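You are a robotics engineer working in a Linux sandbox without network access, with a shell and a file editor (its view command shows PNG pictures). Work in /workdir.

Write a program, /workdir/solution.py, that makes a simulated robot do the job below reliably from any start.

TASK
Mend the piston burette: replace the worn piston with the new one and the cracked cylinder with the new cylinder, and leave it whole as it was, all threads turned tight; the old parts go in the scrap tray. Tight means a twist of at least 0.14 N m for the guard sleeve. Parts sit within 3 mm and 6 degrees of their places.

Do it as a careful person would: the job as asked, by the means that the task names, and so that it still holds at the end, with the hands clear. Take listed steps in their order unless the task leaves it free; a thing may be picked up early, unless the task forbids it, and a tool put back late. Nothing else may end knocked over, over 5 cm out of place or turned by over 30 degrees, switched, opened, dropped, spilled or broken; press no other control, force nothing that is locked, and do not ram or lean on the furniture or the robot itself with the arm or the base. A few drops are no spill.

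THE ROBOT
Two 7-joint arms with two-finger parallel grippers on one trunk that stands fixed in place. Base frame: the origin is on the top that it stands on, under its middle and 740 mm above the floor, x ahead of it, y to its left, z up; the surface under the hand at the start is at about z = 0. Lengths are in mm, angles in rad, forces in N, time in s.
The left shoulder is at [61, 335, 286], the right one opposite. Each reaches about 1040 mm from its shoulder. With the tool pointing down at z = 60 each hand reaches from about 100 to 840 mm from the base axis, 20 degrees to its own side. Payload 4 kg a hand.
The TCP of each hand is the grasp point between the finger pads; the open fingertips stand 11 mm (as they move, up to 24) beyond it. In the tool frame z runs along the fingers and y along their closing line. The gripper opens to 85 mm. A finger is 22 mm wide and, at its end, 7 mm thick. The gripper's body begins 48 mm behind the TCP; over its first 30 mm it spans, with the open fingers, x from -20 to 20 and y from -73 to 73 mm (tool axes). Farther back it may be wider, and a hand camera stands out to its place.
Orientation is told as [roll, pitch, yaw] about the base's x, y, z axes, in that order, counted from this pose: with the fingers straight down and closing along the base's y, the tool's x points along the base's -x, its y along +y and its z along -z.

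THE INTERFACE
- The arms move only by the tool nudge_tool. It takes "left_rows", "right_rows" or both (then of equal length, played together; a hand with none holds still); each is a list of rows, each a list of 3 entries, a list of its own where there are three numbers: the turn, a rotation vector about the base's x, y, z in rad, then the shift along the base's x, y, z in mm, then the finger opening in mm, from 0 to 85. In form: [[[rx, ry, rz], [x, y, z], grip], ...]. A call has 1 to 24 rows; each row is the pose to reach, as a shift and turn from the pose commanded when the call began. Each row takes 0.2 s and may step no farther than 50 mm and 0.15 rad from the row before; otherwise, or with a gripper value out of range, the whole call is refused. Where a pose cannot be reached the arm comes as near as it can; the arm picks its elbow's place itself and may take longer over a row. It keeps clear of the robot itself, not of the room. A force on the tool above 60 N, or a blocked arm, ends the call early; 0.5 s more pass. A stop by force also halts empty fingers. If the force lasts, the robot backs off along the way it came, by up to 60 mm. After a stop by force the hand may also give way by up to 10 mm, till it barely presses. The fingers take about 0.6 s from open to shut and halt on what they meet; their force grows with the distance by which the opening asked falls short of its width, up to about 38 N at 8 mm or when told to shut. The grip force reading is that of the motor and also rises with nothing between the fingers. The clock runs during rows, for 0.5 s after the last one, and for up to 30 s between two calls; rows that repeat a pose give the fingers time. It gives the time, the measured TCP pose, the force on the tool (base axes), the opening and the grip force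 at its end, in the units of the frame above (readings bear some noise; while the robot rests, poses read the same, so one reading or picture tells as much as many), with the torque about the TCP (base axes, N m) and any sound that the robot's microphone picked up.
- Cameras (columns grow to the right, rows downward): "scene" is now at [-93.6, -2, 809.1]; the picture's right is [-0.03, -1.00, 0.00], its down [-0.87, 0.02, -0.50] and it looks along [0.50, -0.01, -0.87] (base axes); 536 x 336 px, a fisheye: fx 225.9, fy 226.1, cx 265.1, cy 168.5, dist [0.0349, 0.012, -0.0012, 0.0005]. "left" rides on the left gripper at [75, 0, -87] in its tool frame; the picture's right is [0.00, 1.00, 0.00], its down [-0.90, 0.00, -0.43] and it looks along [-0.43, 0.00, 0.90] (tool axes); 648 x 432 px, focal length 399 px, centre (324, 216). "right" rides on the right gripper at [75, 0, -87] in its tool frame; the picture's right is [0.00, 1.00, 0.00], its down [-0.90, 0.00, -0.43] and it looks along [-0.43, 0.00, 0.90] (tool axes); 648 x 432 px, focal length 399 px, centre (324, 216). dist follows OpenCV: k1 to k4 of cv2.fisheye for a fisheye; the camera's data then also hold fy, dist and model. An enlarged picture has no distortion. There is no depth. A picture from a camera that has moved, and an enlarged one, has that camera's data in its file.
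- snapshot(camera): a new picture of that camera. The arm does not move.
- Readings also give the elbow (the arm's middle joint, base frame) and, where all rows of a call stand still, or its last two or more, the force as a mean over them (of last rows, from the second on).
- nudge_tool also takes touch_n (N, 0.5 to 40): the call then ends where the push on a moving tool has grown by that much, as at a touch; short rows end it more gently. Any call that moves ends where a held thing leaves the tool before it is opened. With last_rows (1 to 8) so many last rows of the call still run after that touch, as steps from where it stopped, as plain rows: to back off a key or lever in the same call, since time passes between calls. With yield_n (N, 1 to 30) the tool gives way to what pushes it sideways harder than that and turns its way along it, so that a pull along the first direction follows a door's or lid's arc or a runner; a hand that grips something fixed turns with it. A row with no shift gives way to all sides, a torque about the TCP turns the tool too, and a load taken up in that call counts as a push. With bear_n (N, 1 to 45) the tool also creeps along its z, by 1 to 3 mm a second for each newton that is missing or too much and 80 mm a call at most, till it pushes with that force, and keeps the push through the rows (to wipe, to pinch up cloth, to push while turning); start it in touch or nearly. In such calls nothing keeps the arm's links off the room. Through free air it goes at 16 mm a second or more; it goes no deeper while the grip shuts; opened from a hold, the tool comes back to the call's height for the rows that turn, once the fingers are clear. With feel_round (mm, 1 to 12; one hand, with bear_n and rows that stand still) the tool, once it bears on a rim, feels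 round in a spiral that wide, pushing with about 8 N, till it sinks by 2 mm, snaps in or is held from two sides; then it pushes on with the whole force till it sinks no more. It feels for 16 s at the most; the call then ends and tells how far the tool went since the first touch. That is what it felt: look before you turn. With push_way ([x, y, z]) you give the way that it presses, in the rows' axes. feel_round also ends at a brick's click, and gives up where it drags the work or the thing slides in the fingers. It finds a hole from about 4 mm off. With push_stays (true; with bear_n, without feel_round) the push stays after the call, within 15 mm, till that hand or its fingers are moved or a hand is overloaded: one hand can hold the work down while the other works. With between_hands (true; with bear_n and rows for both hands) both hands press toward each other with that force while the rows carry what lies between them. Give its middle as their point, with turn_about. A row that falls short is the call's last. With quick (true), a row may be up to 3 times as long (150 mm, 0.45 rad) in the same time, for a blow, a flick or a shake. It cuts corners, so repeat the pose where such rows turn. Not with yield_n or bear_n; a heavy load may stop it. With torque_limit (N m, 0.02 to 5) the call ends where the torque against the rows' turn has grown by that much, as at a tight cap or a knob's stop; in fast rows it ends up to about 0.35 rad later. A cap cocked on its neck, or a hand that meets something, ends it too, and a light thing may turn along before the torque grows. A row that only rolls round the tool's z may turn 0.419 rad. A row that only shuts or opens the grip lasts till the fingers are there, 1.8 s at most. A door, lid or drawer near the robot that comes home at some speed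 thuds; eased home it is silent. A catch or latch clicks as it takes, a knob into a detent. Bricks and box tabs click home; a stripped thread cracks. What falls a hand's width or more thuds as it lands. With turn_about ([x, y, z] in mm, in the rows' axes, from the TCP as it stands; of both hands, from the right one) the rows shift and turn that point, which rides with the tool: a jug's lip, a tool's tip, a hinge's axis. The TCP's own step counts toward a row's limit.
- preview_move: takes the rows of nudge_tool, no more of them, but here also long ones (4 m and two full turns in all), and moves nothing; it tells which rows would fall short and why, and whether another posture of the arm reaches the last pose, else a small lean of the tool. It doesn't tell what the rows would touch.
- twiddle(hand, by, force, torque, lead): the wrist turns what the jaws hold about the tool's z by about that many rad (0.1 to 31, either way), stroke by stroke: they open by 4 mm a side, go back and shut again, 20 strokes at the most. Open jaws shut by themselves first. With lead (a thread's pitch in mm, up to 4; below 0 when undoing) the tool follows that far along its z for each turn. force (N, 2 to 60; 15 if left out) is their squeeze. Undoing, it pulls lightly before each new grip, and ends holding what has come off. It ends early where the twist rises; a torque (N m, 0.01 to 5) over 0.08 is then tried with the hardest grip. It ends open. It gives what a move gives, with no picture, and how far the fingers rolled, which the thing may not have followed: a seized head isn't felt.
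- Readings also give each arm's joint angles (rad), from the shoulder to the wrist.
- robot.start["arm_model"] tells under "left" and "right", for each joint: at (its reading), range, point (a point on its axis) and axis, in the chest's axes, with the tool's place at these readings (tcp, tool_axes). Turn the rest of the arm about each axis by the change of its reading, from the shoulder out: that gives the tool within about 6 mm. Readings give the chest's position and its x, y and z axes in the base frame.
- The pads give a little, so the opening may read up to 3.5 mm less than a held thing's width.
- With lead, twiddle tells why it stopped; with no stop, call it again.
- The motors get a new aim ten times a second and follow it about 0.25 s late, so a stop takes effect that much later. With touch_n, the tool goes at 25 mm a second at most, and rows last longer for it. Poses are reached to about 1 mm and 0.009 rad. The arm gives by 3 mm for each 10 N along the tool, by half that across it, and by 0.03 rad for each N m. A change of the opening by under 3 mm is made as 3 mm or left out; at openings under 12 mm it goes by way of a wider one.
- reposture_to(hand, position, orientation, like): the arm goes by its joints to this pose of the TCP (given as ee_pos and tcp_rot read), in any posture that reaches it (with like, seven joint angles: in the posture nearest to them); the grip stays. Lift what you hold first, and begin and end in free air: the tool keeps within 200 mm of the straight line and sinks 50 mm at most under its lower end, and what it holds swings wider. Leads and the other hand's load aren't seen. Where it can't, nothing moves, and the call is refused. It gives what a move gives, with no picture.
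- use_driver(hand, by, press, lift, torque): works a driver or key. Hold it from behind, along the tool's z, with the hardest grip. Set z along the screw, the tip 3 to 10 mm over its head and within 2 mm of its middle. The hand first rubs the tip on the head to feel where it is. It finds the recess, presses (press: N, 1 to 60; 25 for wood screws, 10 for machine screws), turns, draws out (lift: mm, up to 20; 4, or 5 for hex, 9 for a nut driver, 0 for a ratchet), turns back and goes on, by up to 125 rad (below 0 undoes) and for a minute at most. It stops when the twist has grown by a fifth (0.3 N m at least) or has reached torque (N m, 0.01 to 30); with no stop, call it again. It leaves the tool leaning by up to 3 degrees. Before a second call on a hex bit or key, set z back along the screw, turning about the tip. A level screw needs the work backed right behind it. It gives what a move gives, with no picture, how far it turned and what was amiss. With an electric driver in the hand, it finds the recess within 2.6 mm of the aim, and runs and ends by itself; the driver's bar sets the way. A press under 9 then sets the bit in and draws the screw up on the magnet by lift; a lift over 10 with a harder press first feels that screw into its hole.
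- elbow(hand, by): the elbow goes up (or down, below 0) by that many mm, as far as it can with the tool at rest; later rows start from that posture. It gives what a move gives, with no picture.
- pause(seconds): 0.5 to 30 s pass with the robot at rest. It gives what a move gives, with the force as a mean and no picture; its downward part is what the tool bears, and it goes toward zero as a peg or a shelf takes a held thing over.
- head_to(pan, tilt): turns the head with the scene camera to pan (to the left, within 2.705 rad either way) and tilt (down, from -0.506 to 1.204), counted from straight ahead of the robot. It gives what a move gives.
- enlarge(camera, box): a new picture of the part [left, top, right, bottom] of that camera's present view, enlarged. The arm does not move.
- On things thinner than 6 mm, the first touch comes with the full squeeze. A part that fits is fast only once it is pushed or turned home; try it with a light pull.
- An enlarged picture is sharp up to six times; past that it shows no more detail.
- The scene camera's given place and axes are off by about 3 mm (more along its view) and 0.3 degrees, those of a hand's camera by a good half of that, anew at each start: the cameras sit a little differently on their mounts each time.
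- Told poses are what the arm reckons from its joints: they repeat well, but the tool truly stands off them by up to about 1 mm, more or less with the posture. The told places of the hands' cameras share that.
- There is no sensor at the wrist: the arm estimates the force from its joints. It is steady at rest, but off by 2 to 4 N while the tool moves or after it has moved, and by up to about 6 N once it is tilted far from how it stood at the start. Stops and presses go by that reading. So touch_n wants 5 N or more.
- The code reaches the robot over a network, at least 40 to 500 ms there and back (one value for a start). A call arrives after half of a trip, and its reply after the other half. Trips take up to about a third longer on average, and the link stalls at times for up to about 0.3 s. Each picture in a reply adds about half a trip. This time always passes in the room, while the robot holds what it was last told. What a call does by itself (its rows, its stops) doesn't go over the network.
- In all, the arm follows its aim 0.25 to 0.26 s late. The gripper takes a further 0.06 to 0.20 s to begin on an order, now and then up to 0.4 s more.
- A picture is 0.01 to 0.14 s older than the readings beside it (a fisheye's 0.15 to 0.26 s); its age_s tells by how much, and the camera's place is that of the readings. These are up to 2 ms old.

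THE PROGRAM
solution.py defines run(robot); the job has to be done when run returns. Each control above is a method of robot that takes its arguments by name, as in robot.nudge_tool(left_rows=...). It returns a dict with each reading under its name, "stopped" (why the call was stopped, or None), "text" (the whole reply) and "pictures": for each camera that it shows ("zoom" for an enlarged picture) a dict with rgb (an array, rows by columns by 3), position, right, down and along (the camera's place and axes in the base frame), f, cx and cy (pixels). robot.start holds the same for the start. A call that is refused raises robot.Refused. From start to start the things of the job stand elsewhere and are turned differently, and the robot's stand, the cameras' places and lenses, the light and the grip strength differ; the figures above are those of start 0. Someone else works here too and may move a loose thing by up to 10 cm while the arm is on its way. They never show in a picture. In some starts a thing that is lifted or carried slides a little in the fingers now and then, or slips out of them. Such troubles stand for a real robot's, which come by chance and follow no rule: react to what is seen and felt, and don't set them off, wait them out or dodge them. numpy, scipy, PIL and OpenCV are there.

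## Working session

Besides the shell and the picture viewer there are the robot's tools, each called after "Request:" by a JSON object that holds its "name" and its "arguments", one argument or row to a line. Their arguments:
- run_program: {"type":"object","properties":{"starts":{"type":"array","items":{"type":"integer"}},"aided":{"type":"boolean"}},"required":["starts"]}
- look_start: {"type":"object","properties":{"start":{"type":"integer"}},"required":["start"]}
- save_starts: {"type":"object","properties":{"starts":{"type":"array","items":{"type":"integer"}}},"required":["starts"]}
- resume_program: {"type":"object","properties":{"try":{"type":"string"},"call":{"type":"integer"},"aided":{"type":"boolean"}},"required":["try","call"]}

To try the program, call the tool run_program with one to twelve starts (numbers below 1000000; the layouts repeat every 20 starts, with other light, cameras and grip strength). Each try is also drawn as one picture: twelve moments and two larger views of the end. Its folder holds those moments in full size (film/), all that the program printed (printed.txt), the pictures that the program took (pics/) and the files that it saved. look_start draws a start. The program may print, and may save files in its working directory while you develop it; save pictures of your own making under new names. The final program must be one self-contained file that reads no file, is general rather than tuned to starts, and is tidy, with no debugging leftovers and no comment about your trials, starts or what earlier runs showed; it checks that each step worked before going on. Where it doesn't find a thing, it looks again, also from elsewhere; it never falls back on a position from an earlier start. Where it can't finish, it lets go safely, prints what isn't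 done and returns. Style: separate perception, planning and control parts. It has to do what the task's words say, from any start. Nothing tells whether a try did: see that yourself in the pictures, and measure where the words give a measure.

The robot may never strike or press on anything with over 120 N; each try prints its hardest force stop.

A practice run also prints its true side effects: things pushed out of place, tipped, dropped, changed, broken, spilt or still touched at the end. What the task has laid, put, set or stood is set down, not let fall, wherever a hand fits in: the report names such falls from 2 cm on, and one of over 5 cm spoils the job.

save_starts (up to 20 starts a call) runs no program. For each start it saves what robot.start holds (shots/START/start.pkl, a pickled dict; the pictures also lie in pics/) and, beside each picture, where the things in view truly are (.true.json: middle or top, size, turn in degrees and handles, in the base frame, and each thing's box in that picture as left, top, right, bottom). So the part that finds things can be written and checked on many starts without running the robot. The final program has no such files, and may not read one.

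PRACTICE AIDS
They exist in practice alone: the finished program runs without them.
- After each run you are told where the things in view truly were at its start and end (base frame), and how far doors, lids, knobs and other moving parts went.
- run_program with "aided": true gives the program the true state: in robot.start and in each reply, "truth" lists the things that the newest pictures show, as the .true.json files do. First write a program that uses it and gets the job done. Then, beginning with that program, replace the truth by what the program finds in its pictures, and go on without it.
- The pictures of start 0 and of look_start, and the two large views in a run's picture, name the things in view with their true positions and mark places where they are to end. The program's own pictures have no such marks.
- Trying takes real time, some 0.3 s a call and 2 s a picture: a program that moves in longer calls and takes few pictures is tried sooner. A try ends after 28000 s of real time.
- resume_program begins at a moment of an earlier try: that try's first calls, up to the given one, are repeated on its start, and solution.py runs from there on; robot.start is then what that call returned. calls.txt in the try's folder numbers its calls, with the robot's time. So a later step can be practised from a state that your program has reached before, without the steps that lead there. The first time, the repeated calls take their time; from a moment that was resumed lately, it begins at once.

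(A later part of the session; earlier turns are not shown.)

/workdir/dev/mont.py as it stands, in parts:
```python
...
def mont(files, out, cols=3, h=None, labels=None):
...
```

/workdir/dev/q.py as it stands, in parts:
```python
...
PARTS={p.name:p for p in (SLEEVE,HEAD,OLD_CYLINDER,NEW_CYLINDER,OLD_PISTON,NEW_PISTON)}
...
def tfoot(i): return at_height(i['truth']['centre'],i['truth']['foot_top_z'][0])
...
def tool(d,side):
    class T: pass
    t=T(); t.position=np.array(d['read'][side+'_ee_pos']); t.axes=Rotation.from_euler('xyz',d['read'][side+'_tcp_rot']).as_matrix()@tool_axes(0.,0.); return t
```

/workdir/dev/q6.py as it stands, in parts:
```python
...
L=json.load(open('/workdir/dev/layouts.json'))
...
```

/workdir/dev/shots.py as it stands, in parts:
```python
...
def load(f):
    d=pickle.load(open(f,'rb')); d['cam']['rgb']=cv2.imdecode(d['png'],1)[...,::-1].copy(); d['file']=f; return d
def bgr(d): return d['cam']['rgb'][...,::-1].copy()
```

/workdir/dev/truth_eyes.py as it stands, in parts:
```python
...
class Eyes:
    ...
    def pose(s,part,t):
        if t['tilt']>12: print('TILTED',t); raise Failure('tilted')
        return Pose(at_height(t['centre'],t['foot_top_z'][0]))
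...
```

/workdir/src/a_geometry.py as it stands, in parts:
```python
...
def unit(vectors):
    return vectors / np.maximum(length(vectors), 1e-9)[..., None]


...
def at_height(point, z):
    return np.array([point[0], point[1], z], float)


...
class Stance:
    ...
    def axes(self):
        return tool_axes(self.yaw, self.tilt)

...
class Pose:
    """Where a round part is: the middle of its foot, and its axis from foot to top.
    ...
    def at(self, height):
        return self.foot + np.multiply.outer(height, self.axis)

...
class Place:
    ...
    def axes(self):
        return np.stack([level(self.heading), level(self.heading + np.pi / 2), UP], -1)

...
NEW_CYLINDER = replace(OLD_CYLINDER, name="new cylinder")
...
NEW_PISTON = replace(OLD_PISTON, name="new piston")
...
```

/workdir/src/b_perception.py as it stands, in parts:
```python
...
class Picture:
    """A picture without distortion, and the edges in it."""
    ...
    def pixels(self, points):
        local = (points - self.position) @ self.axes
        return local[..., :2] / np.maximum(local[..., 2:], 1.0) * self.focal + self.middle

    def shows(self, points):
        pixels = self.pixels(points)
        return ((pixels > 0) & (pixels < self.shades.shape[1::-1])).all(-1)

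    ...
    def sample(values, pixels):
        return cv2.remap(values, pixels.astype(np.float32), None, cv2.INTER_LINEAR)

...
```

```bash
cd /workdir; cat src/d_control.py; cat src/e_job.py
```

```text
# ======================================================================================
# Control
# ======================================================================================

ROWS_PER_CALL = 24
SQUEEZE = 8.0


class Body:
    """The robot together with its latest readings."""

    def __init__(self, robot):
        self.robot, self.reading = robot, robot.start

    def do(self, control, **arguments):
        try:
            self.reading = getattr(self.robot, control)(**arguments)
        except self.robot.Refused as refusal:
            raise Setback(f"{control} was refused: {refusal}") from None
        return self.reading


class Hand:
    """Moves one hand, and knows what it holds."""

    def __init__(self, body, side):
        self.body, self.side = body, side
        self.opening = min(self.width, 85.0)
        self.part = None
        self.hold = None
        self.aim = self.position, self.axes

    def _read(self, name):
        return np.array(self.body.reading[f"{self.side}_{name}"], float)

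    @property
    def position(self):
        return self._read("ee_pos")

    @property
    def axes(self):
        return Rotation.from_euler("xyz", self._read("tcp_rot")).as_matrix() @ tool_axes(0.0, 0.0)

    @property
    def width(self):
        return float(self._read("gripper_width"))

    @property
    def twist(self):
        return self._read("moment")[2]

    @property
    def joints(self):
        return self._read("joint angles")

    @property
    def stance(self):
        _, closing, along = self.axes.T
        yaw = bearing(closing) - np.pi / 2
        return Stance(self.position, yaw, np.arctan2(-along @ level(yaw), -along[2]))

    @property
    def load(self):
        return None if self.part is None else (self.part, self.hold)

    @property
    def foot_height(self):
        return self.hold.carried_by(self).foot[2]

    def _rows(self, path):
        """Rows for a path, with turns that run on smoothly past half a circle."""
        rows, last = [], np.zeros(3)
        position, axes = self.aim
        turns = Rotation.from_matrix(path.axes @ axes.T).as_rotvec()
        for turn, shift in zip(turns, path.position - position):
            last = min((turn, turn - 2 * np.pi * unit(turn)), key=lambda option: length(option - last))
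            rows.append([last.tolist(), shift.tolist(), self.opening])
        return rows

    def _send(self, rows, **options):
        """Plays rows and tells whether something stopped them."""
        reply = self.body.do("nudge_tool", **{f"{self.side}_rows": rows}, **options)
        turn, shift, _ = rows[-1]
        self.aim = self.aim[0] + shift, Rotation.from_rotvec(turn).as_matrix() @ self.aim[1]
        if reply["stopped"] is not None or "out of reach" in reply["text"]:
            self.aim = self.position, self.axes
        if self.part is not None and self.width < 2 * self.part.radius - SQUEEZE + 2.5:
            lost, self.part = self.part, None
            raise Setback(f"the {lost.name} has left the fingers")
        return reply["stopped"] is not None

    def can_follow(self, path):
        picks = np.unique(np.linspace(0, len(path.yaw) - 1, ROWS_PER_CALL).round().astype(int))
        try:
            reply = self.body.robot.preview_move(**{f"{self.side}_rows": self._rows(path[picks])})
        except self.body.robot.Refused:
            return False
        return "fall short" not in reply["text"]

    def follow(self, path):
        count = len(path.yaw)
        for picks in np.array_split(np.arange(count), -(-count // ROWS_PER_CALL)):
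            if self._send(self._rows(path[picks])):
                raise Setback(f"the {self.side} hand was stopped on its way")
            if length(path.position[picks[-1]] - self.position) > 6:
                self.aim = self.position, self.axes
                raise Setback(f"the {self.side} hand fell short")
            self._trim()

    def _trim(self):
        """Draws the remembered aim a little toward the measured pose, so that it cannot drift."""
        position, axes = self.aim
        error = Rotation.from_matrix(self.axes @ axes.T).as_rotvec()
        self.aim = position + 0.3 * (self.position - position), Rotation.from_rotvec(0.3 * error).as_matrix() @ axes

    def move(self, goal, pace=40.0, within=np.inf):
        """Goes straight to a stance nearby, and corrects itself until it is that close to it."""
        for _ in range(4):
            start = self.stance
            self.follow(leg(start, replace(goal, yaw=start.yaw + wrap(goal.yaw - start.yaw)), pace))
            lean = length(Rotation.from_matrix(goal.axes @ self.axes.T).as_rotvec()[:2])
            if length((goal.position - self.position)[:2]) + 40 * lean < within:
                break

    def feel(self, rise, step, force):
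        """Goes straight up or down until it meets that force; tells whether it did."""
        count = int(np.ceil(abs(rise) / step))
        for calls in np.array_split(np.arange(count), -(-count // ROWS_PER_CALL)):
            rows = [[[0, 0, 0], [0, 0, rise * (row + 1) / count], self.opening] for row in range(len(calls))]
            if self._send(rows, touch_n=force):
                return True
        return False

    def screw(self, angle, **options):
        """Turns about the vertical along the thread; returns how far the hand went."""
        count, went = int(np.ceil(abs(angle) / 0.145)), 0.0
        for calls in np.array_split(np.arange(count), -(-count // 20)):
            turns = angle * np.arange(1, len(calls) + 1) / count
            before = self.stance.yaw
            rows = [[[0, 0, turn], [0, 0, THREAD_PITCH * turn / (2 * np.pi)], self.opening] for turn in turns]
            stopped = self._send(rows, **options)
            went += wrap(self.stance.yaw - before)
            if stopped:
                break
        return went

    def set_fingers(self, opening):
        self.opening = float(opening)
        self._send(2 * [[[0, 0, 0], [0, 0, 0], self.opening]])

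    def grip(self, part, pose):
        """Shuts the fingers on a part, which that centres between them."""
        self.set_fingers(2 * part.radius - SQUEEZE)
        if abs(self.width - 2 * part.radius + 1) > 4:
            self.set_fingers(part.opening)
            raise Setback(f"the fingers did not shut on the {part.name}")
        seen = pose.seen_from(self)
        self.part, self.hold = part, Pose(seen.foot * [1, 0, 1], unit(seen.axis * [1, 0, 1]))

    def release(self):
        """Opens the fingers and returns where that leaves the part."""
        if self.position[2] - self.aim[0][2] > 2:
            self._send([[[0, 0, 0], (self.position - self.aim[0]).tolist(), self.opening]])
        part, pose = self.part, self.hold.carried_by(self)
        self.part = None
        self.set_fingers(part.opening)
        return pose


# ======================================================================================
# The job
# ======================================================================================

BENCH, TRAY, BURETTE = "on the bench", "in the scrap tray", "on the burette"
TRIES = 10
PROBES = np.vstack([np.zeros((2, 3)), 1.3 * level(np.arange(6) * np.pi / 3), 2.5 * level(np.arange(8) * np.pi / 4)])
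TIGHT = 0.28


class Job:
    """Takes the burette apart and builds it up again, checking every step."""

    def __init__(self, robot):
        self.body = Body(robot)
        self.hands = [Hand(self.body, side) for side in ("left", "right")]
        chest = np.array(robot.start["chest position"])
        self.arms = {hand: Linkage(robot.start["arm_model"][hand.side], chest) for hand in self.hands}
        self.eyes = Eyes(robot, self.hands)
        self.scene, self.planners, self.main, self.busy = None, {}, None, None
        self.steps = [
            ("find the burette and its parts", self.survey),
            ("take off the guard sleeve", lambda: self.bring(SLEEVE, BENCH)),
            ("take off the valve head", lambda: self.bring(HEAD, BENCH)),
            ("scrap the cracked cylinder", lambda: self.bring(OLD_CYLINDER, TRAY)),
            ("scrap the worn piston", lambda: self.bring(OLD_PISTON, TRAY)),
            ("fit the new piston", lambda: self.bring(NEW_PISTON, BURETTE)),
            ("fit the new cylinder", lambda: self.bring(NEW_CYLINDER, BURETTE)),
            ("put the valve head back", lambda: self.bring(HEAD, BURETTE)),
            ("put the guard sleeve back", lambda: self.bring(SLEEVE, BURETTE)),
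            ("turn the guard sleeve tight", self.tighten),
            ("take the hands away", self.rest),
        ]
        self.screwed_on = True

    # ---------------------------------------------------------------- getting about

    def first_rest(self, hand):
        """Lifts a hand from where it starts, unwinding its wrist, without knowing the bench."""
        arm, start = self.arms[hand], hand.stance
        raised = replace(start, position=at_height(start.position, max(start.position[2], 400)))
        turn = arm.roll_sign * hand.joints[6] - wrap(bearing(start.position - arm.shoulder))
        turn += wrap(arm.rest.yaw - start.yaw - turn)
        hand.follow(joined([leg(start, raised), leg(raised, replace(arm.rest, yaw=start.yaw + turn))]))

    def travel(self, hand, goals, onward=None):
        """Takes a hand to the first of these stances that it can get to, and returns its number."""
        if self.busy not in (None, hand):
            self.rest()
        for number, goal in enumerate(goals):
            for path in islice(self.planners[hand].routes(hand.stance, goal, hand.opening, hand.load), 3):
                end = path[-1]
                whole = path if onward is None else joined([path, leg(end, end.shifted(onward[number]))])
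                if hand.can_follow(whole):
                    self.busy = hand
                    hand.follow(path)
                    return number
        raise Setback(f"no clear way for the {hand.side} hand")

    def rest(self):
        if self.busy is not None:
            self.travel(self.busy, [self.arms[self.busy].rest])
            self.busy = None

    # ---------------------------------------------------------------- looking

    def survey(self):
        for hand in self.hands:
            self.first_rest(hand)
        self.scene = self.eyes.survey()
        for hand, other in (self.hands, self.hands[::-1]):
            self.planners[hand] = Planner(self.scene, self.arms[hand], self.arms[other])
        for part in (SLEEVE, HEAD, OLD_CYLINDER, OLD_PISTON):
            self.scene.parts[part] = self.scene.seat(part)
        self.main = max(self.hands, key=lambda hand: self.planners[hand].upright_reach(self.scene.burette.centre))
        self.find_axis()

    def find_axis(self):
        """Looks at the sleeve from all round, which tells its axis and how the camera sits."""
        hand, views = self.main, []
        over = Stance(self.scene.seat(SLEEVE).at(SLEEVE.pinch + PINCH_DEPTH), 0.0)
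        low, high = self.planners[hand].sweep(over, SLEEVE.opening)
        for yaw, rise in zip(np.linspace(high, low, 4), (110, 45, 110, 45)):
            self.travel(hand, [replace(over.shifted(rise * UP), yaw=yaw)])
            views.append(self.eyes.view(hand, SLEEVE, self.scene.seat(SLEEVE), 15))
        self.scene.burette = replace(self.scene.burette, centre=self.eyes.calibrate(hand, views, self.scene))
        for part in (SLEEVE, HEAD, OLD_CYLINDER, OLD_PISTON):
            self.scene.parts[part] = self.scene.seat(part)

    def look(self, hand, part, reach):
        """Looks for a part near where it is thought to be; tells how far off it was."""
        guess = self.scene.parts.pop(part)
        pose = self.eyes.sight(hand, part, guess, reach, self.scene)
        if pose is None:
            raise Setback(f"the {part.name} is not where it was")
        self.scene.parts[part] = pose
        return length(pose.at(part.pinch) - guess.at(part.pinch))

    def search(self, part):
        self.rest()
        pose = self.eyes.search(part, self.scene)
        if pose is None:
            raise Failure(f"the {part.name} is nowhere to be seen")
        self.scene.parts[part] = pose

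    # ---------------------------------------------------------------- moving parts

    def whereabouts(self, part):
        pose = self.scene.parts[part]
        if self.scene.on_burette(pose):
            return BURETTE
        return TRAY if self.scene.in_tray(pose.at(part.height / 2)) else BENCH

    def spots(self, part, goal):
        planner = self.planners[self.main]
        if goal == BURETTE:
            return self.scene.seat(part).foot[None], np.zeros(1)
        return planner.tray_spots(part) if goal == TRAY else planner.bench_spots(part)

    def bring(self, part, goal):
        for _ in range(TRIES):
            try:
                if part not in self.scene.parts:
                    self.search(part)
                if self.whereabouts(part) == goal:
                    return
                hand, stop = self.pick(part, goal)
                self.put(hand, part, stop)
            except Setback as setback:
                print(f"Trying again: {setback}.")
                self.back_off()
        raise Failure(f"the {part.name} could not be brought to rest {goal}")

    def options(self, part, goal):
        """Ways to get a part to its goal, or else to a better place on the bench."""
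        pose = self.scene.parts[part]
        other = self.hands[1 - self.hands.index(self.main)]
        direct = [(self.main, goal, TILTS[:1])] if goal == BURETTE else [(self.main, goal, TILTS), (other, goal, TILTS)]
        for hand, stop, tilts in direct + [(self.main, BENCH, TILTS), (other, BENCH, TILTS)]:
            planner = self.planners[hand]
            feet, costs = self.spots(part, stop)
            for tilt in tilts if len(feet) else ():
                grasps = planner.grasps(part, pose, tilt)
                if grasps and planner.can_carry(part, pose, grasps[0], feet, costs):
                    yield hand, stop, grasps

    def pick(self, part, goal):
        for hand, stop, grasps in self.options(part, goal):
            pose = self.scene.parts[part]
            rise = self.planners[hand].rise(part, pose)
            choices = [(grasp, lift) for lift in sorted({max(rise, CRUISE), rise})[::-1] for grasp in grasps[:6:3]]
            hand.opening = part.opening
            try:
                number = self.travel(hand, [grasp.shifted(lift * UP) for grasp, lift in choices],
                                     [-lift * UP for _, lift in choices])
            except Setback:
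                continue
            self.take(hand, part, choices[number][0], rise)
            return hand, stop
        raise Failure(f"no hand can get at the {part.name}")

    def take(self, hand, part, grasp, rise):
        """From above a part: looks, closes in, grips it and lifts it."""
        planned = self.scene.parts[part]
        for reach, lift in ((110, rise), (12, 0)):
            self.look(hand, part, reach)
            pose = self.scene.parts[part]
            shift = pose.at(part.pinch) - planned.at(part.pinch)
            if length(shift) > 15 or pose.axis @ planned.axis < 0.99:
                raise Setback(f"the {part.name} is not quite where it was")
            hand.move(grasp.shifted(shift + lift * UP), pace=25 if lift else 10, within=np.inf if lift else 0.8)
        if part == SLEEVE and self.screwed_on:
            self.unscrew(hand)
        else:
            hand.grip(part, pose)
        del self.scene.parts[part]
        if self.scene.on_burette(pose):
            if hand.feel(14, 2.0, 40):
                hand.feel(30, 2.0, 40)
        hand.move(replace(hand.stance, position=grasp.position + shift + rise * UP, tilt=grasp.tilt), pace=20)
        self.check_hold(hand)

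    def check_hold(self, hand):
        hold = self.eyes.grip(hand)
        if hold is None:
            raise Setback(f"the {hand.part.name} cannot be made out in the fingers")
        hand.hold = hold

    def put(self, hand, part, stop):
        planner = self.planners[hand]
        feet, costs = self.spots(part, stop)
        settings = planner.settings(part, hand.hold, feet, costs)[:12:3] if len(feet) else []
        rise = planner.rise(part, Pose(feet[0]))
        number = self.travel(hand, [setting.shifted(rise * UP) for setting in settings], len(settings) * [-rise * UP])
        foot = hand.hold.carried_by(settings[number]).foot
        if stop == BURETTE:
            self.fit(hand, part, settings[number].yaw)
        else:
            self.aim(hand, foot + 8 * UP, settings[number].yaw, within=2.0)
            self.lower(hand, foot[2])
        self.scene.parts[part] = Pose(at_height(hand.release().foot, foot[2]))
        hand.move(hand.stance.shifted(planner.rise(part, Pose(foot * [0, 0, 1])) * UP), pace=20)
        self.look(hand, part, 12)

    def aim(self, hand, foot, yaw, within):
        """Brings the held part upright with its foot at that place."""
        self.check_hold(hand)
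        tilt = np.arctan2(hand.hold.axis[0], -hand.hold.axis[2])
        hand.move(Stance(foot - tool_axes(yaw, tilt) @ hand.hold.foot, yaw, tilt), pace=10, within=within)

    def lower(self, hand, height, force=8):
        """Lowers the held part until it rests; tells whether that is at the given height."""
        for _ in range(3):
            if hand.foot_height > height + 14:
                hand.feel(height + 8 - hand.foot_height, 4.0, force + 4)
            hand.feel(min(height - hand.foot_height, 0) - 4 - 0.3 * force, 1.2, force)
            if hand.foot_height < height + 2.0:
                return True
        return False

    def fit(self, hand, part, yaw):
        """Threads the held part onto the burette, feeling for the way in, and presses it home."""
        for probe in PROBES:
            self.aim(hand, at_height(self.scene.burette.centre, part.mouth + 4) + probe, yaw, within=0.6)
            hand.feel(-10, 1.0, 7)
            if hand.foot_height < part.mouth - 4:
                break
            hand.move(hand.stance.shifted(6 * UP))
        else:
            raise Setback(f"the {part.name} does not go on")
        if part == NEW_CYLINDER:
            hand.feel(BOSS_TOP + 1 - hand.foot_height, 3.0, 15)
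            home = self.lower(hand, part.seat, 36)
        else:
            home = self.lower(hand, part.seat + (THREAD_PITCH * THREAD_TURNS if part == SLEEVE else 0))
        if not home:
            raise Setback(f"the {part.name} does not go home")

    def back_off(self):
        """After a setback: stands down what is held, and takes the fingers clear."""
        hand = self.busy
        if hand is None:
            return
        if hand.part is not None:
            hand.move(hand.stance.shifted(max(hand.part.mouth + HOVER - hand.foot_height, 0) * UP), pace=15)
            self.put(hand, hand.part, BENCH)
        elif hand.position[2] < 200:
            hand.move(hand.stance.shifted(50 * UP), pace=20)

    # ---------------------------------------------------------------- the thread

    def regrip(self, hand, pose, yaw):
        """Winds the open hand back to that yaw and takes the sleeve anew."""
        if hand.part is not None:
            hand.release()
        start, arm = hand.stance, self.arms[hand]
        outward = bearing(start.position - arm.shoulder) + np.pi
        start = replace(start, yaw=outward + wrap(start.yaw - outward))
        goal = Stance(pose.at(SLEEVE.pinch + PINCH_DEPTH), yaw)
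        hand.follow(leg(start, goal, 10))
        hand.move(goal, within=0.6)
        hand.grip(SLEEVE, pose)

    def unscrew(self, hand):
        """Turns the sleeve until a light pull lifts it off; it stays in the hand."""
        seat = self.scene.seat(SLEEVE)
        low, high = self.planners[hand].sweep(hand.stance, SLEEVE.opening)
        turns = 0.0
        while turns < 2 * THREAD_TURNS:
            self.regrip(hand, Pose(seat.at(THREAD_PITCH * min(turns, THREAD_TURNS))), low)
            turns += hand.screw(min(high - low, max(2 * np.pi * (THREAD_TURNS - turns) + 0.6, 2.0))) / (2 * np.pi)
            if turns > THREAD_TURNS and not hand.feel(10, 1.0, 9):
                self.screwed_on = False
                return
        raise Failure("the guard sleeve does not come off")

    def tighten(self):
        """Runs the sleeve down, then turns it in small steps until it bears enough twist."""
        hand, seat = self.main, self.scene.seat(SLEEVE)
        over = Stance(seat.at(SLEEVE.pinch + PINCH_DEPTH), 0.0)
        low, high = self.planners[hand].sweep(over, SLEEVE.opening)
        self.travel(hand, [replace(hand.stance.shifted(0 * UP), yaw=high)])
        left, room = 2 * np.pi * THREAD_TURNS, 0.0
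        while left > -4 * np.pi:
            if room < 0.1 or room < left + 0.8 < high - low:
                self.regrip(hand, Pose(seat.at(THREAD_PITCH * max(left, 0) / (2 * np.pi))), high)
                room = high - low
            went = hand.screw(-np.clip(left - 0.3, 0.05, room), torque_limit=0.8)
            left, room = left + went, room + went
            if left < 0.4 and hand.twist > TIGHT + 0.25:
                wound = hand.twist
                pose = hand.release()
                if wound - hand.twist > TIGHT:
                    hand.move(hand.stance.shifted(50 * UP), pace=20)
                    self.look(hand, SLEEVE, 12)
                    return
                hand.grip(SLEEVE, pose)
        raise Failure("the guard sleeve does not get tight")


def run(robot):
    job = Job(robot)
    for number, (_, step) in enumerate(job.steps):
        try:
            step()
        except (Failure, Setback) as trouble:
            print(f"Stopped: {trouble}. Not done: {'; '.join(name for name, _ in job.steps[number:])}.")
            return
    print("The burette is mended.")
```

```bash
cd /workdir; for f in build.sh truth_eyes.py log.py wrap.py q.py q6.py index.py lg.sh shots.py mont.py; do echo "--- $f"; cat dev/$f; done; ls runs | head -80; python3 -c "
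import json; L=json.load(open('dev/layouts.json')); 
print(type(L)); 
k=list(L)[0] if isinstance(L,dict) else 0
print(L[k])"
```

```text
--- build.sh
#!/bin/bash
cd /workdir
case $1 in
 truth) (cat src/a_geometry.py; python3 -c "import json;print('LAYOUTS=',json.load(open('dev/layouts.json')))"; cat dev/truth_eyes.py src/c_planning.py src/d_control.py src/e_job.py dev/log.py dev/wrap.py) > solution.py;;
 dev) cat src/a_geometry.py src/b_perception.py src/c_planning.py src/d_control.py src/e_job.py dev/log.py dev/wrap.py $2 > solution.py;;
 final) cat src/a_geometry.py src/b_perception.py src/c_planning.py src/d_control.py src/e_job.py > solution.py;;
esac
python3 -m py_compile solution.py && wc -l solution.py
--- truth_eyes.py
# ---- development-only stand-in for perception
class Eyes:
    def __init__(s, robot, hands):
        s.robot=robot; s.mount={}
        for h in hands:
            p=robot.start['pictures'][h.side]
            s.mount[h]=((p['position']-h.position)@h.axes, h.axes.T@np.stack([p['right'],p['down'],p['along']],1), p['f'])
    def T(s,name): return s.robot.truth.get(name)
    def survey(s):
        s.robot.head_to(pan=0.0,tilt=1.15); s.robot.tag='survey'
        s.robot.enlarge(camera='scene',box=[125,20,405,300])
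        L=LAYOUTS[min(LAYOUTS,key=lambda k:sum(np.abs(np.array(LAYOUTS[k][n]['p'])-s.T(n)['centre']).sum() for n in LAYOUTS[k] if s.T(n)))]
        def pl(n):
            t=s.T(n)
            if t is None: return Place(np.array([800,-32,0.]),0.0)
            return Place(at_height(t['centre'],0),np.radians(t['yaw']))
        sc=Scene(pl('guard sleeve'),pl('scrap tray'),pl('burette leaflet'))
        for p in (NEW_PISTON,NEW_CYLINDER): sc.parts[p]=Pose(at_height(L[p.name]['p'],0))
        return sc
    def pose(s,part,t):
        if t['tilt']>12: print('TILTED',t); raise Failure('tilted')
        return Pose(at_height(t['centre'],t['foot_top_z'][0]))
    def view(s,hand,part,guess,reach,tag='view'):
        pos,ax,f=s.mount[hand]
        m=guess.seen_from(hand)
        q=(m.at(np.array([0,part.height]))-pos)@ax
        uv=q[:,:2]/q[:,2:]*f+[324,216]; r=(part.radius+reach)*f/q[:,2:]
        lo,hi=(uv-r).min(0),(uv+r).max(0)
        h=np.clip(max(hi[1]-lo[1],(hi[0]-lo[0])/1.5)/2,40,216); half=np.array([1.5*h,h])
        c=np.clip((lo+hi)/2,half,np.array([648,432])-half)
        s.robot.tag=dict(kind=tag,part=part.name,foot=guess.foot,axis=guess.axis,reach=reach,side=hand.side,held=hand.part and hand.part.name)
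        return s.robot.enlarge(camera=hand.side,box=[int(round(v)) for v in np.r_[c-half,c+half]])
    def calibrate(s,hand,views,scene): return scene.burette.centre
    def sight(s,hand,part,guess,reach,scene):
        r=s.view(hand,part,guess,reach,'sight')
        t=[t for t in r['truth'] if t['name']==part.name]
        if not t: print('   (no truth for',part.name,')'); return guess
        return s.pose(part,t[0])
    def grip(s,hand):
        g=hand.hold.carried_by(hand)
        r=s.view(hand,hand.part,g,8,'grip')
        t=[t for t in r['truth'] if t['name']==hand.part.name]
        if not t: print('   (no truth for',hand.part.name,')'); return hand.hold
        d=np.array(t[0]['centre'])-g.at(hand.part.height/2)
        if length(d)>1.6 or t[0]['tilt']>1: print('   SLID',hand.part.name,(d@hand.axes).round(1),t[0]['tilt'])
        if length(d)>1.6: return Pose(hand.hold.foot+(d@hand.axes)*[1,0,1],hand.hold.axis)
        return hand.hold
    def search(s,part,scene):
        s.robot.tag='search'; r=s.robot.enlarge(camera='scene',box=[125,20,405,300])
        t=s.T(part.name); print('SEARCH',t)
        s.robot.enlarge(camera='scene',box=[180,100,340,260])
        return s.pose(part,t)
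--- log.py

# ---- development-only wrapper: logs readings and saves pictures with the truth
import pickle as _pickle, time as _time
class _Spy:
    def __init__(s, robot, verbose=True):
        s._r=robot; s.start=robot.start; s.Refused=robot.Refused; s.n=0; s.verbose=verbose; s.truth={}; s.last=robot.start; s.tag=''
        s._note(robot.start)
    def _note(s,r):
        for t in r.get('truth',[]) or []: s.truth[t['name']]=t
    def __getattr__(s,name):
        fn=getattr(s._r,name)
        def call(**kw):
            s.n+=1
            r=fn(**kw); s._note(r)
            if name in('snapshot','enlarge'):
                p=list(r['pictures'].values())[0]
                meta={k:v for k,v in p.items() if k!='rgb'}
                ok,png=cv2.imencode('.png',np.ascontiguousarray(p['rgb'][...,::-1]))
                _pickle.dump(dict(cam=meta,png=png,kw=kw,truth=r.get('truth'),known=dict(s.truth),tag=s.tag,read={k:v for k,v in s.last.items() if k not in('pictures','text','truth','arm_model')}),open(f'shot{s.n:04d}.pkl','wb'))
                if s.verbose: print(f'  #{s.n} {name} {kw.get("camera")}')
            elif name=='preview_move':
                if s.verbose and 'every row' not in r['text']: print(f'  #{s.n} preview', r['text'][:200])
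            else:
                s.last=r
                side=kw.get('hand') or ('left' if 'left_rows' in kw else 'right')
                extra=[l[:170] for l in r['text'].split('\n') if not l.startswith(('left_','right_','chest','head pan','clock','left joints','right joints'))]
                opts={k:v for k,v in kw.items() if not k.endswith('rows') and k!='hand'}
                n=len(kw.get(side+'_rows',[]))
                if s.verbose: print(f"  #{s.n} {name[:5]} {side[0]}{n} {opts or ''} t{r['clock']} {r[side+'_ee_pos']} {r[side+'_tcp_rot']} F{r[side+'_force']} Mz{r[side+'_moment'][2]} w{r[side+'_gripper_width']} g{r[side+'_grip_force']} j7 {r[side+'_joint angles'][6]} el{[round(v) for v in r[side+'_elbow']]}", *extra)
            return r
        return call
--- wrap.py

_run=run
def run(robot):
    import time
    t=time.process_time(); spy=_Spy(robot,True)
    import sys, io
    class Tee:
        def __init__(s): s.f=open('log.txt','w'); s.o=sys.stdout
        def write(s,x): s.f.write(x); s.f.flush()
        def flush(s): pass
    tee=Tee(); sys.stdout=tee
    try: _run(spy)
    finally:
        sys.stdout=tee.o
        L=[l.rstrip() for l in open('log.txt') if not l.startswith('  ')or 'SLID' in l]
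        print('\n'.join(l[:150] for l in L[-8:]), 'cpu %.0f'%(time.process_time()-t))
--- q.py
import sys; sys.path.insert(0,'/workdir/dev')
from shots import *
exec(open('/workdir/src/a_geometry.py').read()); exec(open('/workdir/src/b_perception.py').read())
PARTS={p.name:p for p in (SLEEVE,HEAD,OLD_CYLINDER,NEW_CYLINDER,OLD_PISTON,NEW_PISTON)}
I=pickle.load(open('/workdir/dev/index.pkl','rb'))
def tfoot(i): return at_height(i['truth']['centre'],i['truth']['foot_top_z'][0])
def draw(d,pic,part,pose,im=None,col=(0,255,0)):
    im=bgr(d) if im is None else im
    p,_,vis=OUTLINES[part].trace(pose,pic.position)
    for p in pic.pixels(p)[0][vis[0]]: cv2.circle(im,tuple((p*16).round().astype(int)),12,col,-1,cv2.LINE_AA,4)
    return im
def tool(d,side):
    class T: pass
    t=T(); t.position=np.array(d['read'][side+'_ee_pos']); t.axes=Rotation.from_euler('xyz',d['read'][side+'_tcp_rot']).as_matrix()@tool_axes(0.,0.); return t
--- q6.py
from q import *
import json,time
from multiprocessing import Pool
cv2.setNumThreads(1)
L=json.load(open('/workdir/dev/layouts.json'))
def scene_of(n):
    T=L[str(n%20)]; pl=lambda k:Place(at_height(T.get(k,dict(p=[800,-32]))['p'],0),np.radians(T.get(k,dict(yaw=0))['yaw']))
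    return Scene(pl('guard sleeve'),pl('scrap tray'),pl('burette leaflet'))
def one(i):
    d=load(i['f']); T=tool(d,i['side']); d['cam']['position']=T.position+T.axes@[75,0,-87]
    pic=Picture(d['cam']); part=PARTS[i['part']]; sc=scene_of(int(i['run'][-2:])); t=time.time()
    for n,k in d['known'].items():
        if n in PARTS and n!=part.name: sc.parts[PARTS[n]]=Pose(at_height(k['centre'],k['foot_top_z'][0]))
    if sc.on_burette(Pose(tfoot(i))):
        s,p=Finder(pic,part).on_burette(sc); kind='mounted'
        s2,p2=Finder(pic,part).on_ground(replace(sc,parts={**sc.parts,part:Pose(tfoot(i))}),i['foot'],110,attitudes(part))
    else:
        s,p=Finder(pic,part).on_ground(sc,i['foot'],110,attitudes(part)); kind='ground'
        s2,p2=Finder(pic,part).on_ground(replace(sc,parts={**sc.parts,part:Pose(tfoot(i))}),i['foot'],110,attitudes(part))
    return dict(i,k=kind,score=s,pose=p,false=s2,fp=p2,t=time.time()-t,vis=pic.shows(Pose(tfoot(i)).at(np.array([0,part.height]))).all())
if __name__=='__main__':
    C=[i for i in I if i['reach']>50]
    with Pool(2) as P: R=P.map(one,C,4)
    print('time',np.mean([r['t'] for r in R]))
    for part in PARTS:
        for k in ('mounted','ground'):
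            C=[r for r in R if r['part']==part and r['k']==k]
            if C: print(part,k,len(C),'score',np.sort([r['score'] for r in C]).round(2)[:4],'false',np.sort([r['false'] for r in C]).round(2)[-4:],'err',np.sort([length(r['pose'].foot-tfoot(r)) for r in C]).round(1)[-4:])
    for r in R:
        if length(r['pose'].foot-tfoot(r))>6 or not r['pose'].upright or r['false']>0.38: print(r['f'][14:],r['part'],r['k'],r['vis'],round(r['score'],2),(r['pose'].foot-tfoot(r)).round(),r['pose'].axis.round(1),'false',round(r['false'],2),(r['fp'].foot-tfoot(r)).round(),r['fp'].axis.round(1))
--- index.py
import sys; sys.path.insert(0,'/workdir/dev')
from shots import *
def index(pat):
    out=[]
    for f in sorted(glob.glob(pat)):
        d=pickle.load(open(f,'rb')); t=d['tag']
        if isinstance(t,dict):
            tr=[x for x in (d['truth'] or []) if x['name']==t['part']]
            out.append(dict(f=f,kind=t['kind'],part=t['part'],reach=t['reach'],foot=t['foot'],axis=t['axis'],side=t['side'],truth=tr[0] if tr else None,run=f.split('/')[-2]))
    return out
if __name__=='__main__':
    I=index('/workdir/runs/02[234]_*/shot*.pkl'); pickle.dump(I,open('/workdir/dev/index.pkl','wb'))
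    from collections import Counter
    for k,v in sorted(Counter((i['kind'],i['part'],i['reach'],i['truth'] is not None) for i in I).items()): print(k,v)
--- lg.sh
#!/bin/bash
sed -e 's/stopped in row/STOP/; s/the force on the tool changed.*//; s/ el\[.*\]//; s/nudge //' $1/log.txt | grep -v "enlarge" | cut -c1-${2:-210}
--- shots.py
import pickle, glob, cv2, numpy as np, os
def load(f):
    d=pickle.load(open(f,'rb')); d['cam']['rgb']=cv2.imdecode(d['png'],1)[...,::-1].copy(); d['file']=f; return d
def bgr(d): return d['cam']['rgb'][...,::-1].copy()
--- mont.py
import sys, cv2, numpy as np, os
def mont(files, out, cols=3, h=None, labels=None):
    ims=[cv2.imread(f) if isinstance(f,str) else f for f in files]
    if h: ims=[cv2.resize(i,(int(i.shape[1]*h/i.shape[0]),h),interpolation=cv2.INTER_AREA if h<i.shape[0] else cv2.INTER_CUBIC) for i in ims]
    for k,(i,f) in enumerate(zip(ims,files)):
        l=labels[k] if labels else (os.path.basename(f)[:-4] if isinstance(f,str) else str(k))
        cv2.putText(i,l,(5,18),0,0.6,(0,255,255),2)
    rows=[ims[k:k+cols] for k in range(0,len(ims),cols)]
    W=max(sum(i.shape[1] for i in r) for r in rows); H=sum(max(i.shape[0] for i in r) for r in rows)
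    o=np.zeros((H,W,3),np.uint8); y=0
    for r in rows:
        x=0
        for i in r: o[y:y+i.shape[0],x:x+i.shape[1]]=i; x+=i.shape[1]
        y+=max(i.shape[0] for i in r)
    cv2.imwrite(out,o)
if __name__=='__main__':
    mont(sys.argv[3:],'/workdir/pics/m.png',int(sys.argv[1]),int(sys.argv[2]) or None)
002_start0
003_start0
004_start0
005_start0
006_start0
007_start0
008_start0
009_start0
010_start0
011_start0
012_start0
013_start0
014_start0
015_start0
016_start0
017_start0
018_start20
018_start24
019_start20
019_start21
019_start22
019_start23
019_start24
019_start25
019_start26
019_start27
019_start28
019_start29
020_start30
020_start31
020_start32
020_start33
020_start34
020_start35
020_start36
020_start37
020_start38
020_start39
021_start33
022_start20
023_start21
023_start22
023_start23
023_start24
023_start25
023_start26
023_start27
023_start28
024_start24
024_start25
024_start29
024_start30
024_start31
024_start32
024_start33
024_start34
024_start35
024_start36
024_start37
024_start38
025_start37
026_start24
027_start37
028_start24
<class 'dict'>
{'new piston': {'p': [307.0, -88.0, 13.0], 'yaw': -18.0}, 'new cylinder': {'p': [246.0, 267.0, 35.0], 'yaw': 38.0}, 'guard sleeve': {'p': [208.0, 0.0, 92.0], 'yaw': -90.0}, 'burette leaflet': {'p': [455.0, -45.0, 133.0], 'yaw': -90.0}, 'scrap tray': {'p': [218.0, -250.0, 14.0], 'yaw': -90.0}, 'valve head': {'p': [208.0, 0.0, 125.0], 'yaw': -90.0}}
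```

View /workdir/start0/pics/000_scene.png

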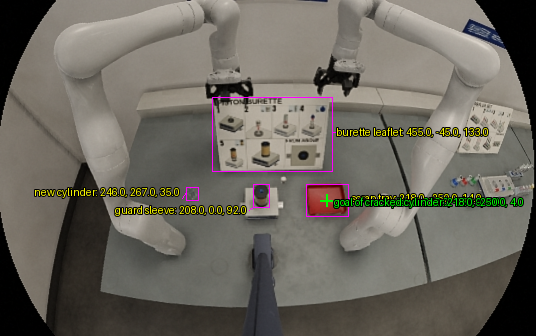

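```bash
cd /workdir/dev; cat > v4.py <<'E'
from q import *
from mont import mont
import sys
kind,reach=sys.argv[1],int(sys.argv[2]); off=int(sys.argv[3])
ims=[];lab=[]
for part in PARTS:
    C=[i for i in I if i['kind']==kind and i['reach']==reach and i['part']==part]
    for i in C[off::max(len(C)//2,1)][:2]:
        ims.append(bgr(load(i['f']))); lab.append(part+' '+i['run'][-2:])
mont(ims,'/workdir/pics/m.png',3,330,lab)
E
python3 v4.py sight 110 1
```

```text
(no output)
```

View /workdir/pics/m.png

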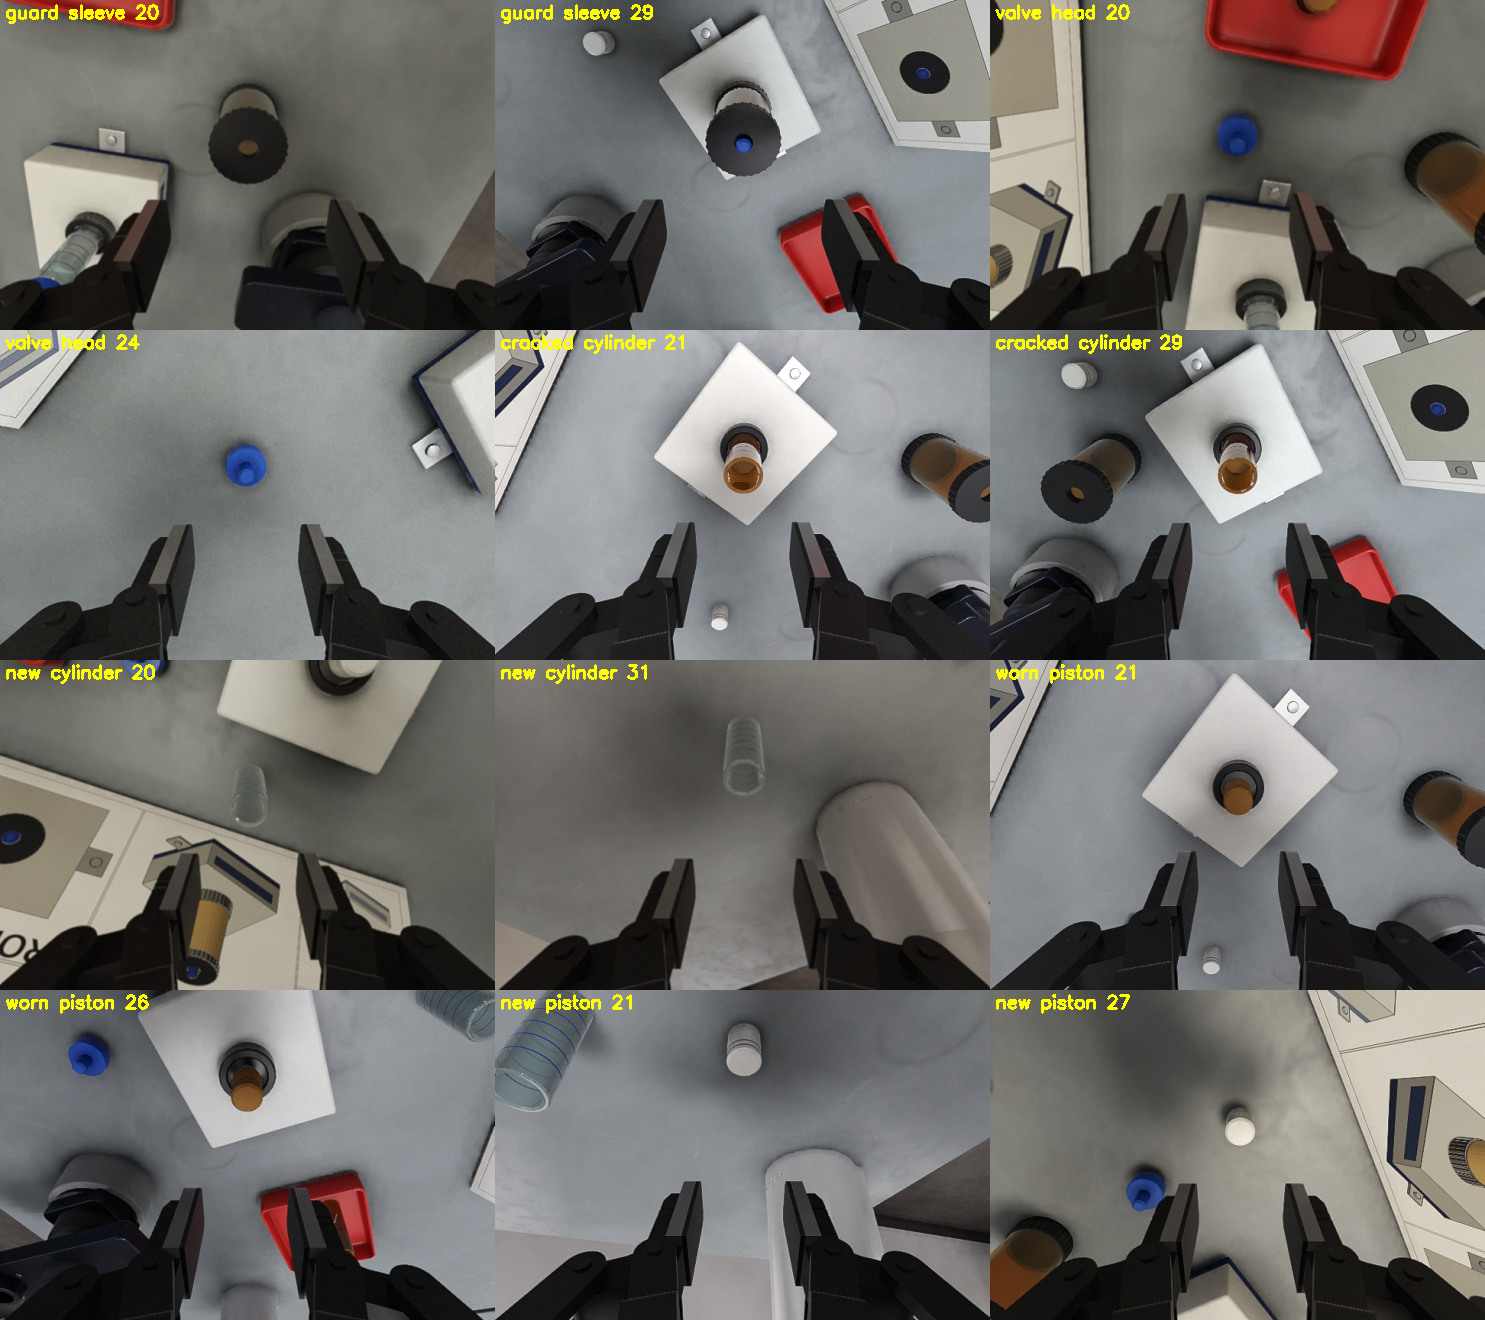

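```bash
cd /workdir/dev; cat > q7.py <<'E'
from q import *
import json
L=json.load(open('/workdir/dev/layouts.json'))
def feats(pic,part,pose):
    s=np.log(cv2.GaussianBlur(pic.shades,(0,0),1.0)+12); s=s-np.median(s[::4,::4],axis=(0,1))
    f=np.dstack([s[...,0]-s[...,2],s[...,1]])
    hs=np.linspace(0.1,1,7)*part.height
    side=unit(np.cross(pose.axis,pose.foot-pic.position))
    pts=(pose.at(hs)[:,None]+np.array([-.5,0,.5])[:,None]*part.radius*side)
    return pic.sample(f,pic.pixels(pts)).reshape(-1,2)
from collections import defaultdict
S=defaultdict(list)
for i in I:
    if i['truth'] is None or i['kind']=='grip': continue
    d=load(i['f']); T=tool(d,i['side']); d['cam']['position']=T.position+T.axes@[75,0,-87]
    pic=Picture(d['cam']); part=PARTS[i['part']]; p=Pose(tfoot(i))
    f=feats(pic,part,p); where='mount' if p.foot[2]>30 else 'tray' if p.foot[2]>2 else 'bench'
    S[part.name,where,'wide' if i['reach']>50 else 'near'].append(np.percentile(f,[25,50,75],axis=0))
for n in range(20,40):
    for f in sorted(glob.glob(f'/workdir/runs/0[12][09]_start{n}/shot001[0-8].pkl')):
        d=load(f); pic=Picture(d['cam'])
        for part in (NEW_PISTON,NEW_CYLINDER):
            p=Pose(at_height(L[str(n%20)][part.name]['p'],0))
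            if pic.shows(p.at(np.array([0,part.height]))).all(): S[part.name,'bench','head'].append(np.percentile(feats(pic,part,p),[25,50,75],axis=0))
for k,v in sorted(S.items()):
    v=np.array(v); print(k,len(v),'warm q25/50/75 min..max',*[f'{v[:,j,0].min():.2f}..{v[:,j,0].max():.2f}' for j in range(3)],' light',*[f'{v[:,j,1].min():.2f}..{v[:,j,1].max():.2f}' for j in range(3)])
E
python3 q7.py
```

```text
('cracked cylinder', 'mount', 'near') 20 warm q25/50/75 min..max 0.10..0.58 0.18..0.89 0.43..1.46  light -1.06..-0.60 -0.62..-0.20 -0.44..-0.09
('cracked cylinder', 'mount', 'wide') 20 warm q25/50/75 min..max 0.10..0.41 0.27..0.98 0.92..1.34  light -0.94..-0.51 -0.60..-0.19 -0.26..0.12
('cracked cylinder', 'tray', 'near') 20 warm q25/50/75 min..max -0.37..0.85 0.31..0.97 0.43..0.99  light -0.63..0.11 -0.58..0.18 -0.53..0.21
('guard sleeve', 'bench', 'near') 37 warm q25/50/75 min..max -0.08..0.03 -0.08..0.04 -0.05..0.22  light -1.41..0.00 -1.07..0.00 -0.95..0.00
('guard sleeve', 'bench', 'wide') 17 warm q25/50/75 min..max -0.03..0.07 -0.02..0.08 -0.01..0.10  light -1.17..-0.46 -1.08..-0.36 -1.04..-0.25
('guard sleeve', 'mount', 'near') 131 warm q25/50/75 min..max -0.05..0.05 -0.04..0.06 -0.01..0.20  light -1.52..-0.71 -1.45..-0.59 -1.10..-0.41
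('guard sleeve', 'mount', 'wide') 20 warm q25/50/75 min..max -0.03..0.03 -0.02..0.04 -0.01..0.05  light -1.38..-0.77 -1.24..-0.67 -1.15..-0.54
('new cylinder', 'bench', 'head') 30 warm q25/50/75 min..max -0.20..-0.00 -0.17..0.00 -0.14..0.01  light -0.66..-0.20 -0.56..-0.16 -0.49..0.05
('new cylinder', 'bench', 'near') 31 warm q25/50/75 min..max -0.17..-0.03 -0.09..-0.02 -0.06..0.05  light -0.43..-0.06 -0.35..-0.01 -0.26..0.08
('new cylinder', 'bench', 'wide') 24 warm q25/50/75 min..max -0.12..-0.02 -0.08..-0.01 -0.07..0.00  light -0.40..-0.10 -0.35..-0.07 -0.31..-0.03
('new cylinder', 'mount', 'near') 16 warm q25/50/75 min..max -0.04..0.01 -0.01..0.04 -0.00..0.05  light -0.20..-0.01 -0.11..0.03 -0.01..0.12
('new piston', 'bench', 'head') 38 warm q25/50/75 min..max -0.11..0.10 -0.06..0.10 -0.06..0.10  light -0.38..0.54 -0.25..0.57 0.18..0.62
('new piston', 'bench', 'near') 46 warm q25/50/75 min..max 0.02..0.08 0.02..0.09 0.03..0.10  light -0.19..0.57 0.06..0.60 0.24..0.62
('new piston', 'bench', 'wide') 32 warm q25/50/75 min..max -0.00..0.08 -0.00..0.09 0.00..0.09  light -0.14..0.62 0.25..0.64 0.27..0.66
('new piston', 'mount', 'near') 18 warm q25/50/75 min..max -0.02..0.01 -0.01..0.02 -0.01..0.02  light -0.17..0.05 -0.15..0.08 -0.09..0.14
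('valve head', 'bench', 'near') 59 warm q25/50/75 min..max -1.39..0.00 -1.34..0.00 -1.25..0.00  light -0.88..0.00 -0.79..0.00 -0.53..0.06
('valve head', 'bench', 'wide') 28 warm q25/50/75 min..max -1.40..-0.70 -1.38..-0.63 -1.35..-0.47  light -1.07..-0.22 -0.98..-0.06 -0.92..0.08
('valve head', 'mount', 'near') 35 warm q25/50/75 min..max -1.41..-1.04 -1.33..-0.95 -1.23..-0.82  light -1.20..-0.74 -1.10..-0.64 -1.02..-0.41
('valve head', 'mount', 'wide') 20 warm q25/50/75 min..max -1.33..-0.81 -1.31..-0.71 -1.29..-0.59  light -1.15..-0.46 -0.90..-0.26 -0.82..-0.18
('worn piston', 'bench', 'near') 19 warm q25/50/75 min..max 0.84..0.89 0.89..0.94 0.94..0.98  light -1.25..-1.19 -1.12..-0.97 -0.68..-0.63
('worn piston', 'bench', 'wide') 9 warm q25/50/75 min..max 0.88..0.96 0.96..0.98 0.98..0.99  light -1.18..-1.02 -0.50..-0.47 -0.46..-0.44
('worn piston', 'mount', 'near') 20 warm q25/50/75 min..max 0.57..0.94 0.58..0.98 0.58..1.02  light -1.30..-0.05 -1.20..-0.01 -0.91..-0.01
('worn piston', 'mount', 'wide') 20 warm q25/50/75 min..max 0.87..1.00 0.90..1.01 0.92..1.02  light -0.94..-0.23 -0.67..-0.23 -0.56..-0.21
('worn piston', 'tray', 'near') 19 warm q25/50/75 min..max -0.51..-0.02 -0.48..0.27 -0.44..0.43  light -0.38..0.64 -0.27..0.71 0.23..0.79
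```

```bash
cd /workdir/dev; python3 - <<'E'
from q import *
from mont import mont
ims=[bgr(load(f)) for f in sorted(glob.glob('/workdir/runs/019_start23/shot00[01]*.pkl'))]
for f in sorted(glob.glob('/workdir/runs/019_start23/shot00[01]*.pkl')): 
    d=load(f); print(f[-12:],d['kw'],d['cam']['rgb'].shape,round(d['cam']['f']))
mont(ims[-10:],'/workdir/pics/m.png',4,380)
import json
L=json.load(open('layouts.json'))
for k,v in L.items(): print(k,*[f"{n.split()[-1][:4]} {v[n]['p'][0]:.0f},{v[n]['p'][1]:.0f}" for n in ('guard sleeve','new piston','new cylinder','scrap tray','burette leaflet') if n in v],sep=' | ')
E
```

```text
shot0008.pkl {'camera': 'scene'} (336, 536, 3) 226
shot0009.pkl {'camera': 'scene', 'box': [125, 20, 405, 300]} (536, 536, 3) 327
shot0010.pkl {'camera': 'scene', 'box': [120, 55, 215, 150]} (536, 536, 3) 930
shot0011.pkl {'camera': 'scene', 'box': [195, 55, 290, 150]} (536, 536, 3) 1121
shot0012.pkl {'camera': 'scene', 'box': [270, 55, 365, 150]} (536, 536, 3) 1077
shot0013.pkl {'camera': 'scene', 'box': [120, 130, 215, 225]} (536, 536, 3) 1024
shot0014.pkl {'camera': 'scene', 'box': [195, 130, 290, 225]} (536, 536, 3) 1219
shot0015.pkl {'camera': 'scene', 'box': [270, 130, 365, 225]} (536, 536, 3) 1171
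shot0016.pkl {'camera': 'scene', 'box': [120, 205, 215, 300]} (536, 536, 3) 891
shot0017.pkl {'camera': 'scene', 'box': [195, 205, 290, 300]} (536, 536, 3) 1060
shot0018.pkl {'camera': 'scene', 'box': [270, 205, 365, 300]} (536, 536, 3) 1013
shot0019.pkl {'camera': 'left'} (432, 648, 3) 399
0 | slee 208,0 | pist 307,-88 | cyli 246,267 | tray 218,-250 | leaf 455,-45
1 | slee 308,0 | pist 181,200 | cyli 282,216 | tray 318,-250 | leaf 570,53
2 | slee 158,50 | pist 118,211 | cyli 208,219 | tray 168,-200 | leaf 465,-87
3 | slee 208,100 | pist 191,291 | cyli 17,160 | tray 218,-150 | leaf 424,-15
4 | slee 550,-42 | pist 243,28 | cyli 567,61 | leaf 470,262
5 | slee 208,100 | pist 141,191 | cyli 304,155 | tray 218,-150 | leaf 462,128
6 | slee 208,100 | pist 114,253 | cyli 353,92 | tray 218,-150 | leaf 523,44
7 | slee 208,0 | pist 338,169 | cyli 190,290 | tray 218,-250 | leaf 508,76
8 | slee 258,100 | pist 302,190 | cyli 179,335 | tray 268,-150 | leaf 528,135
9 | slee 258,50 | pist 166,166 | cyli 269,224 | tray 268,-200 | leaf 462,133
10 | slee 158,150 | pist 233,234 | cyli 29,247 | tray 168,-100 | leaf 446,125
11 | slee 208,150 | pist 364,244 | cyli 205,361 | tray 218,-100 | leaf 544,215
12 | slee 258,50 | pist 386,218 | cyli 184,208 | tray 268,-200 | leaf 557,57
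13 | slee 158,200 | pist 4,403 | cyli 246,268 | tray 168,-50 | leaf 448,133
14 | slee 208,0 | pist 314,71 | cyli 226,225 | tray 218,-250 | leaf 498,-70
15 | slee 308,0 | pist 367,246 | cyli 240,11 | tray 318,-250 | leaf 590,-18
16 | slee 308,0 | pist 227,100 | cyli 333,212 | tray 318,-250 | leaf 549,1
17 | slee 208,150 | pist 193,267 | cyli 245,404 | tray 218,-100 | leaf 466,272
18 | slee 208,0 | pist 316,-62 | cyli 243,266 | tray 218,-250 | leaf 546,-47
19 | slee 550,-42 | pist 426,66 | cyli 553,56 | leaf 673,231
```

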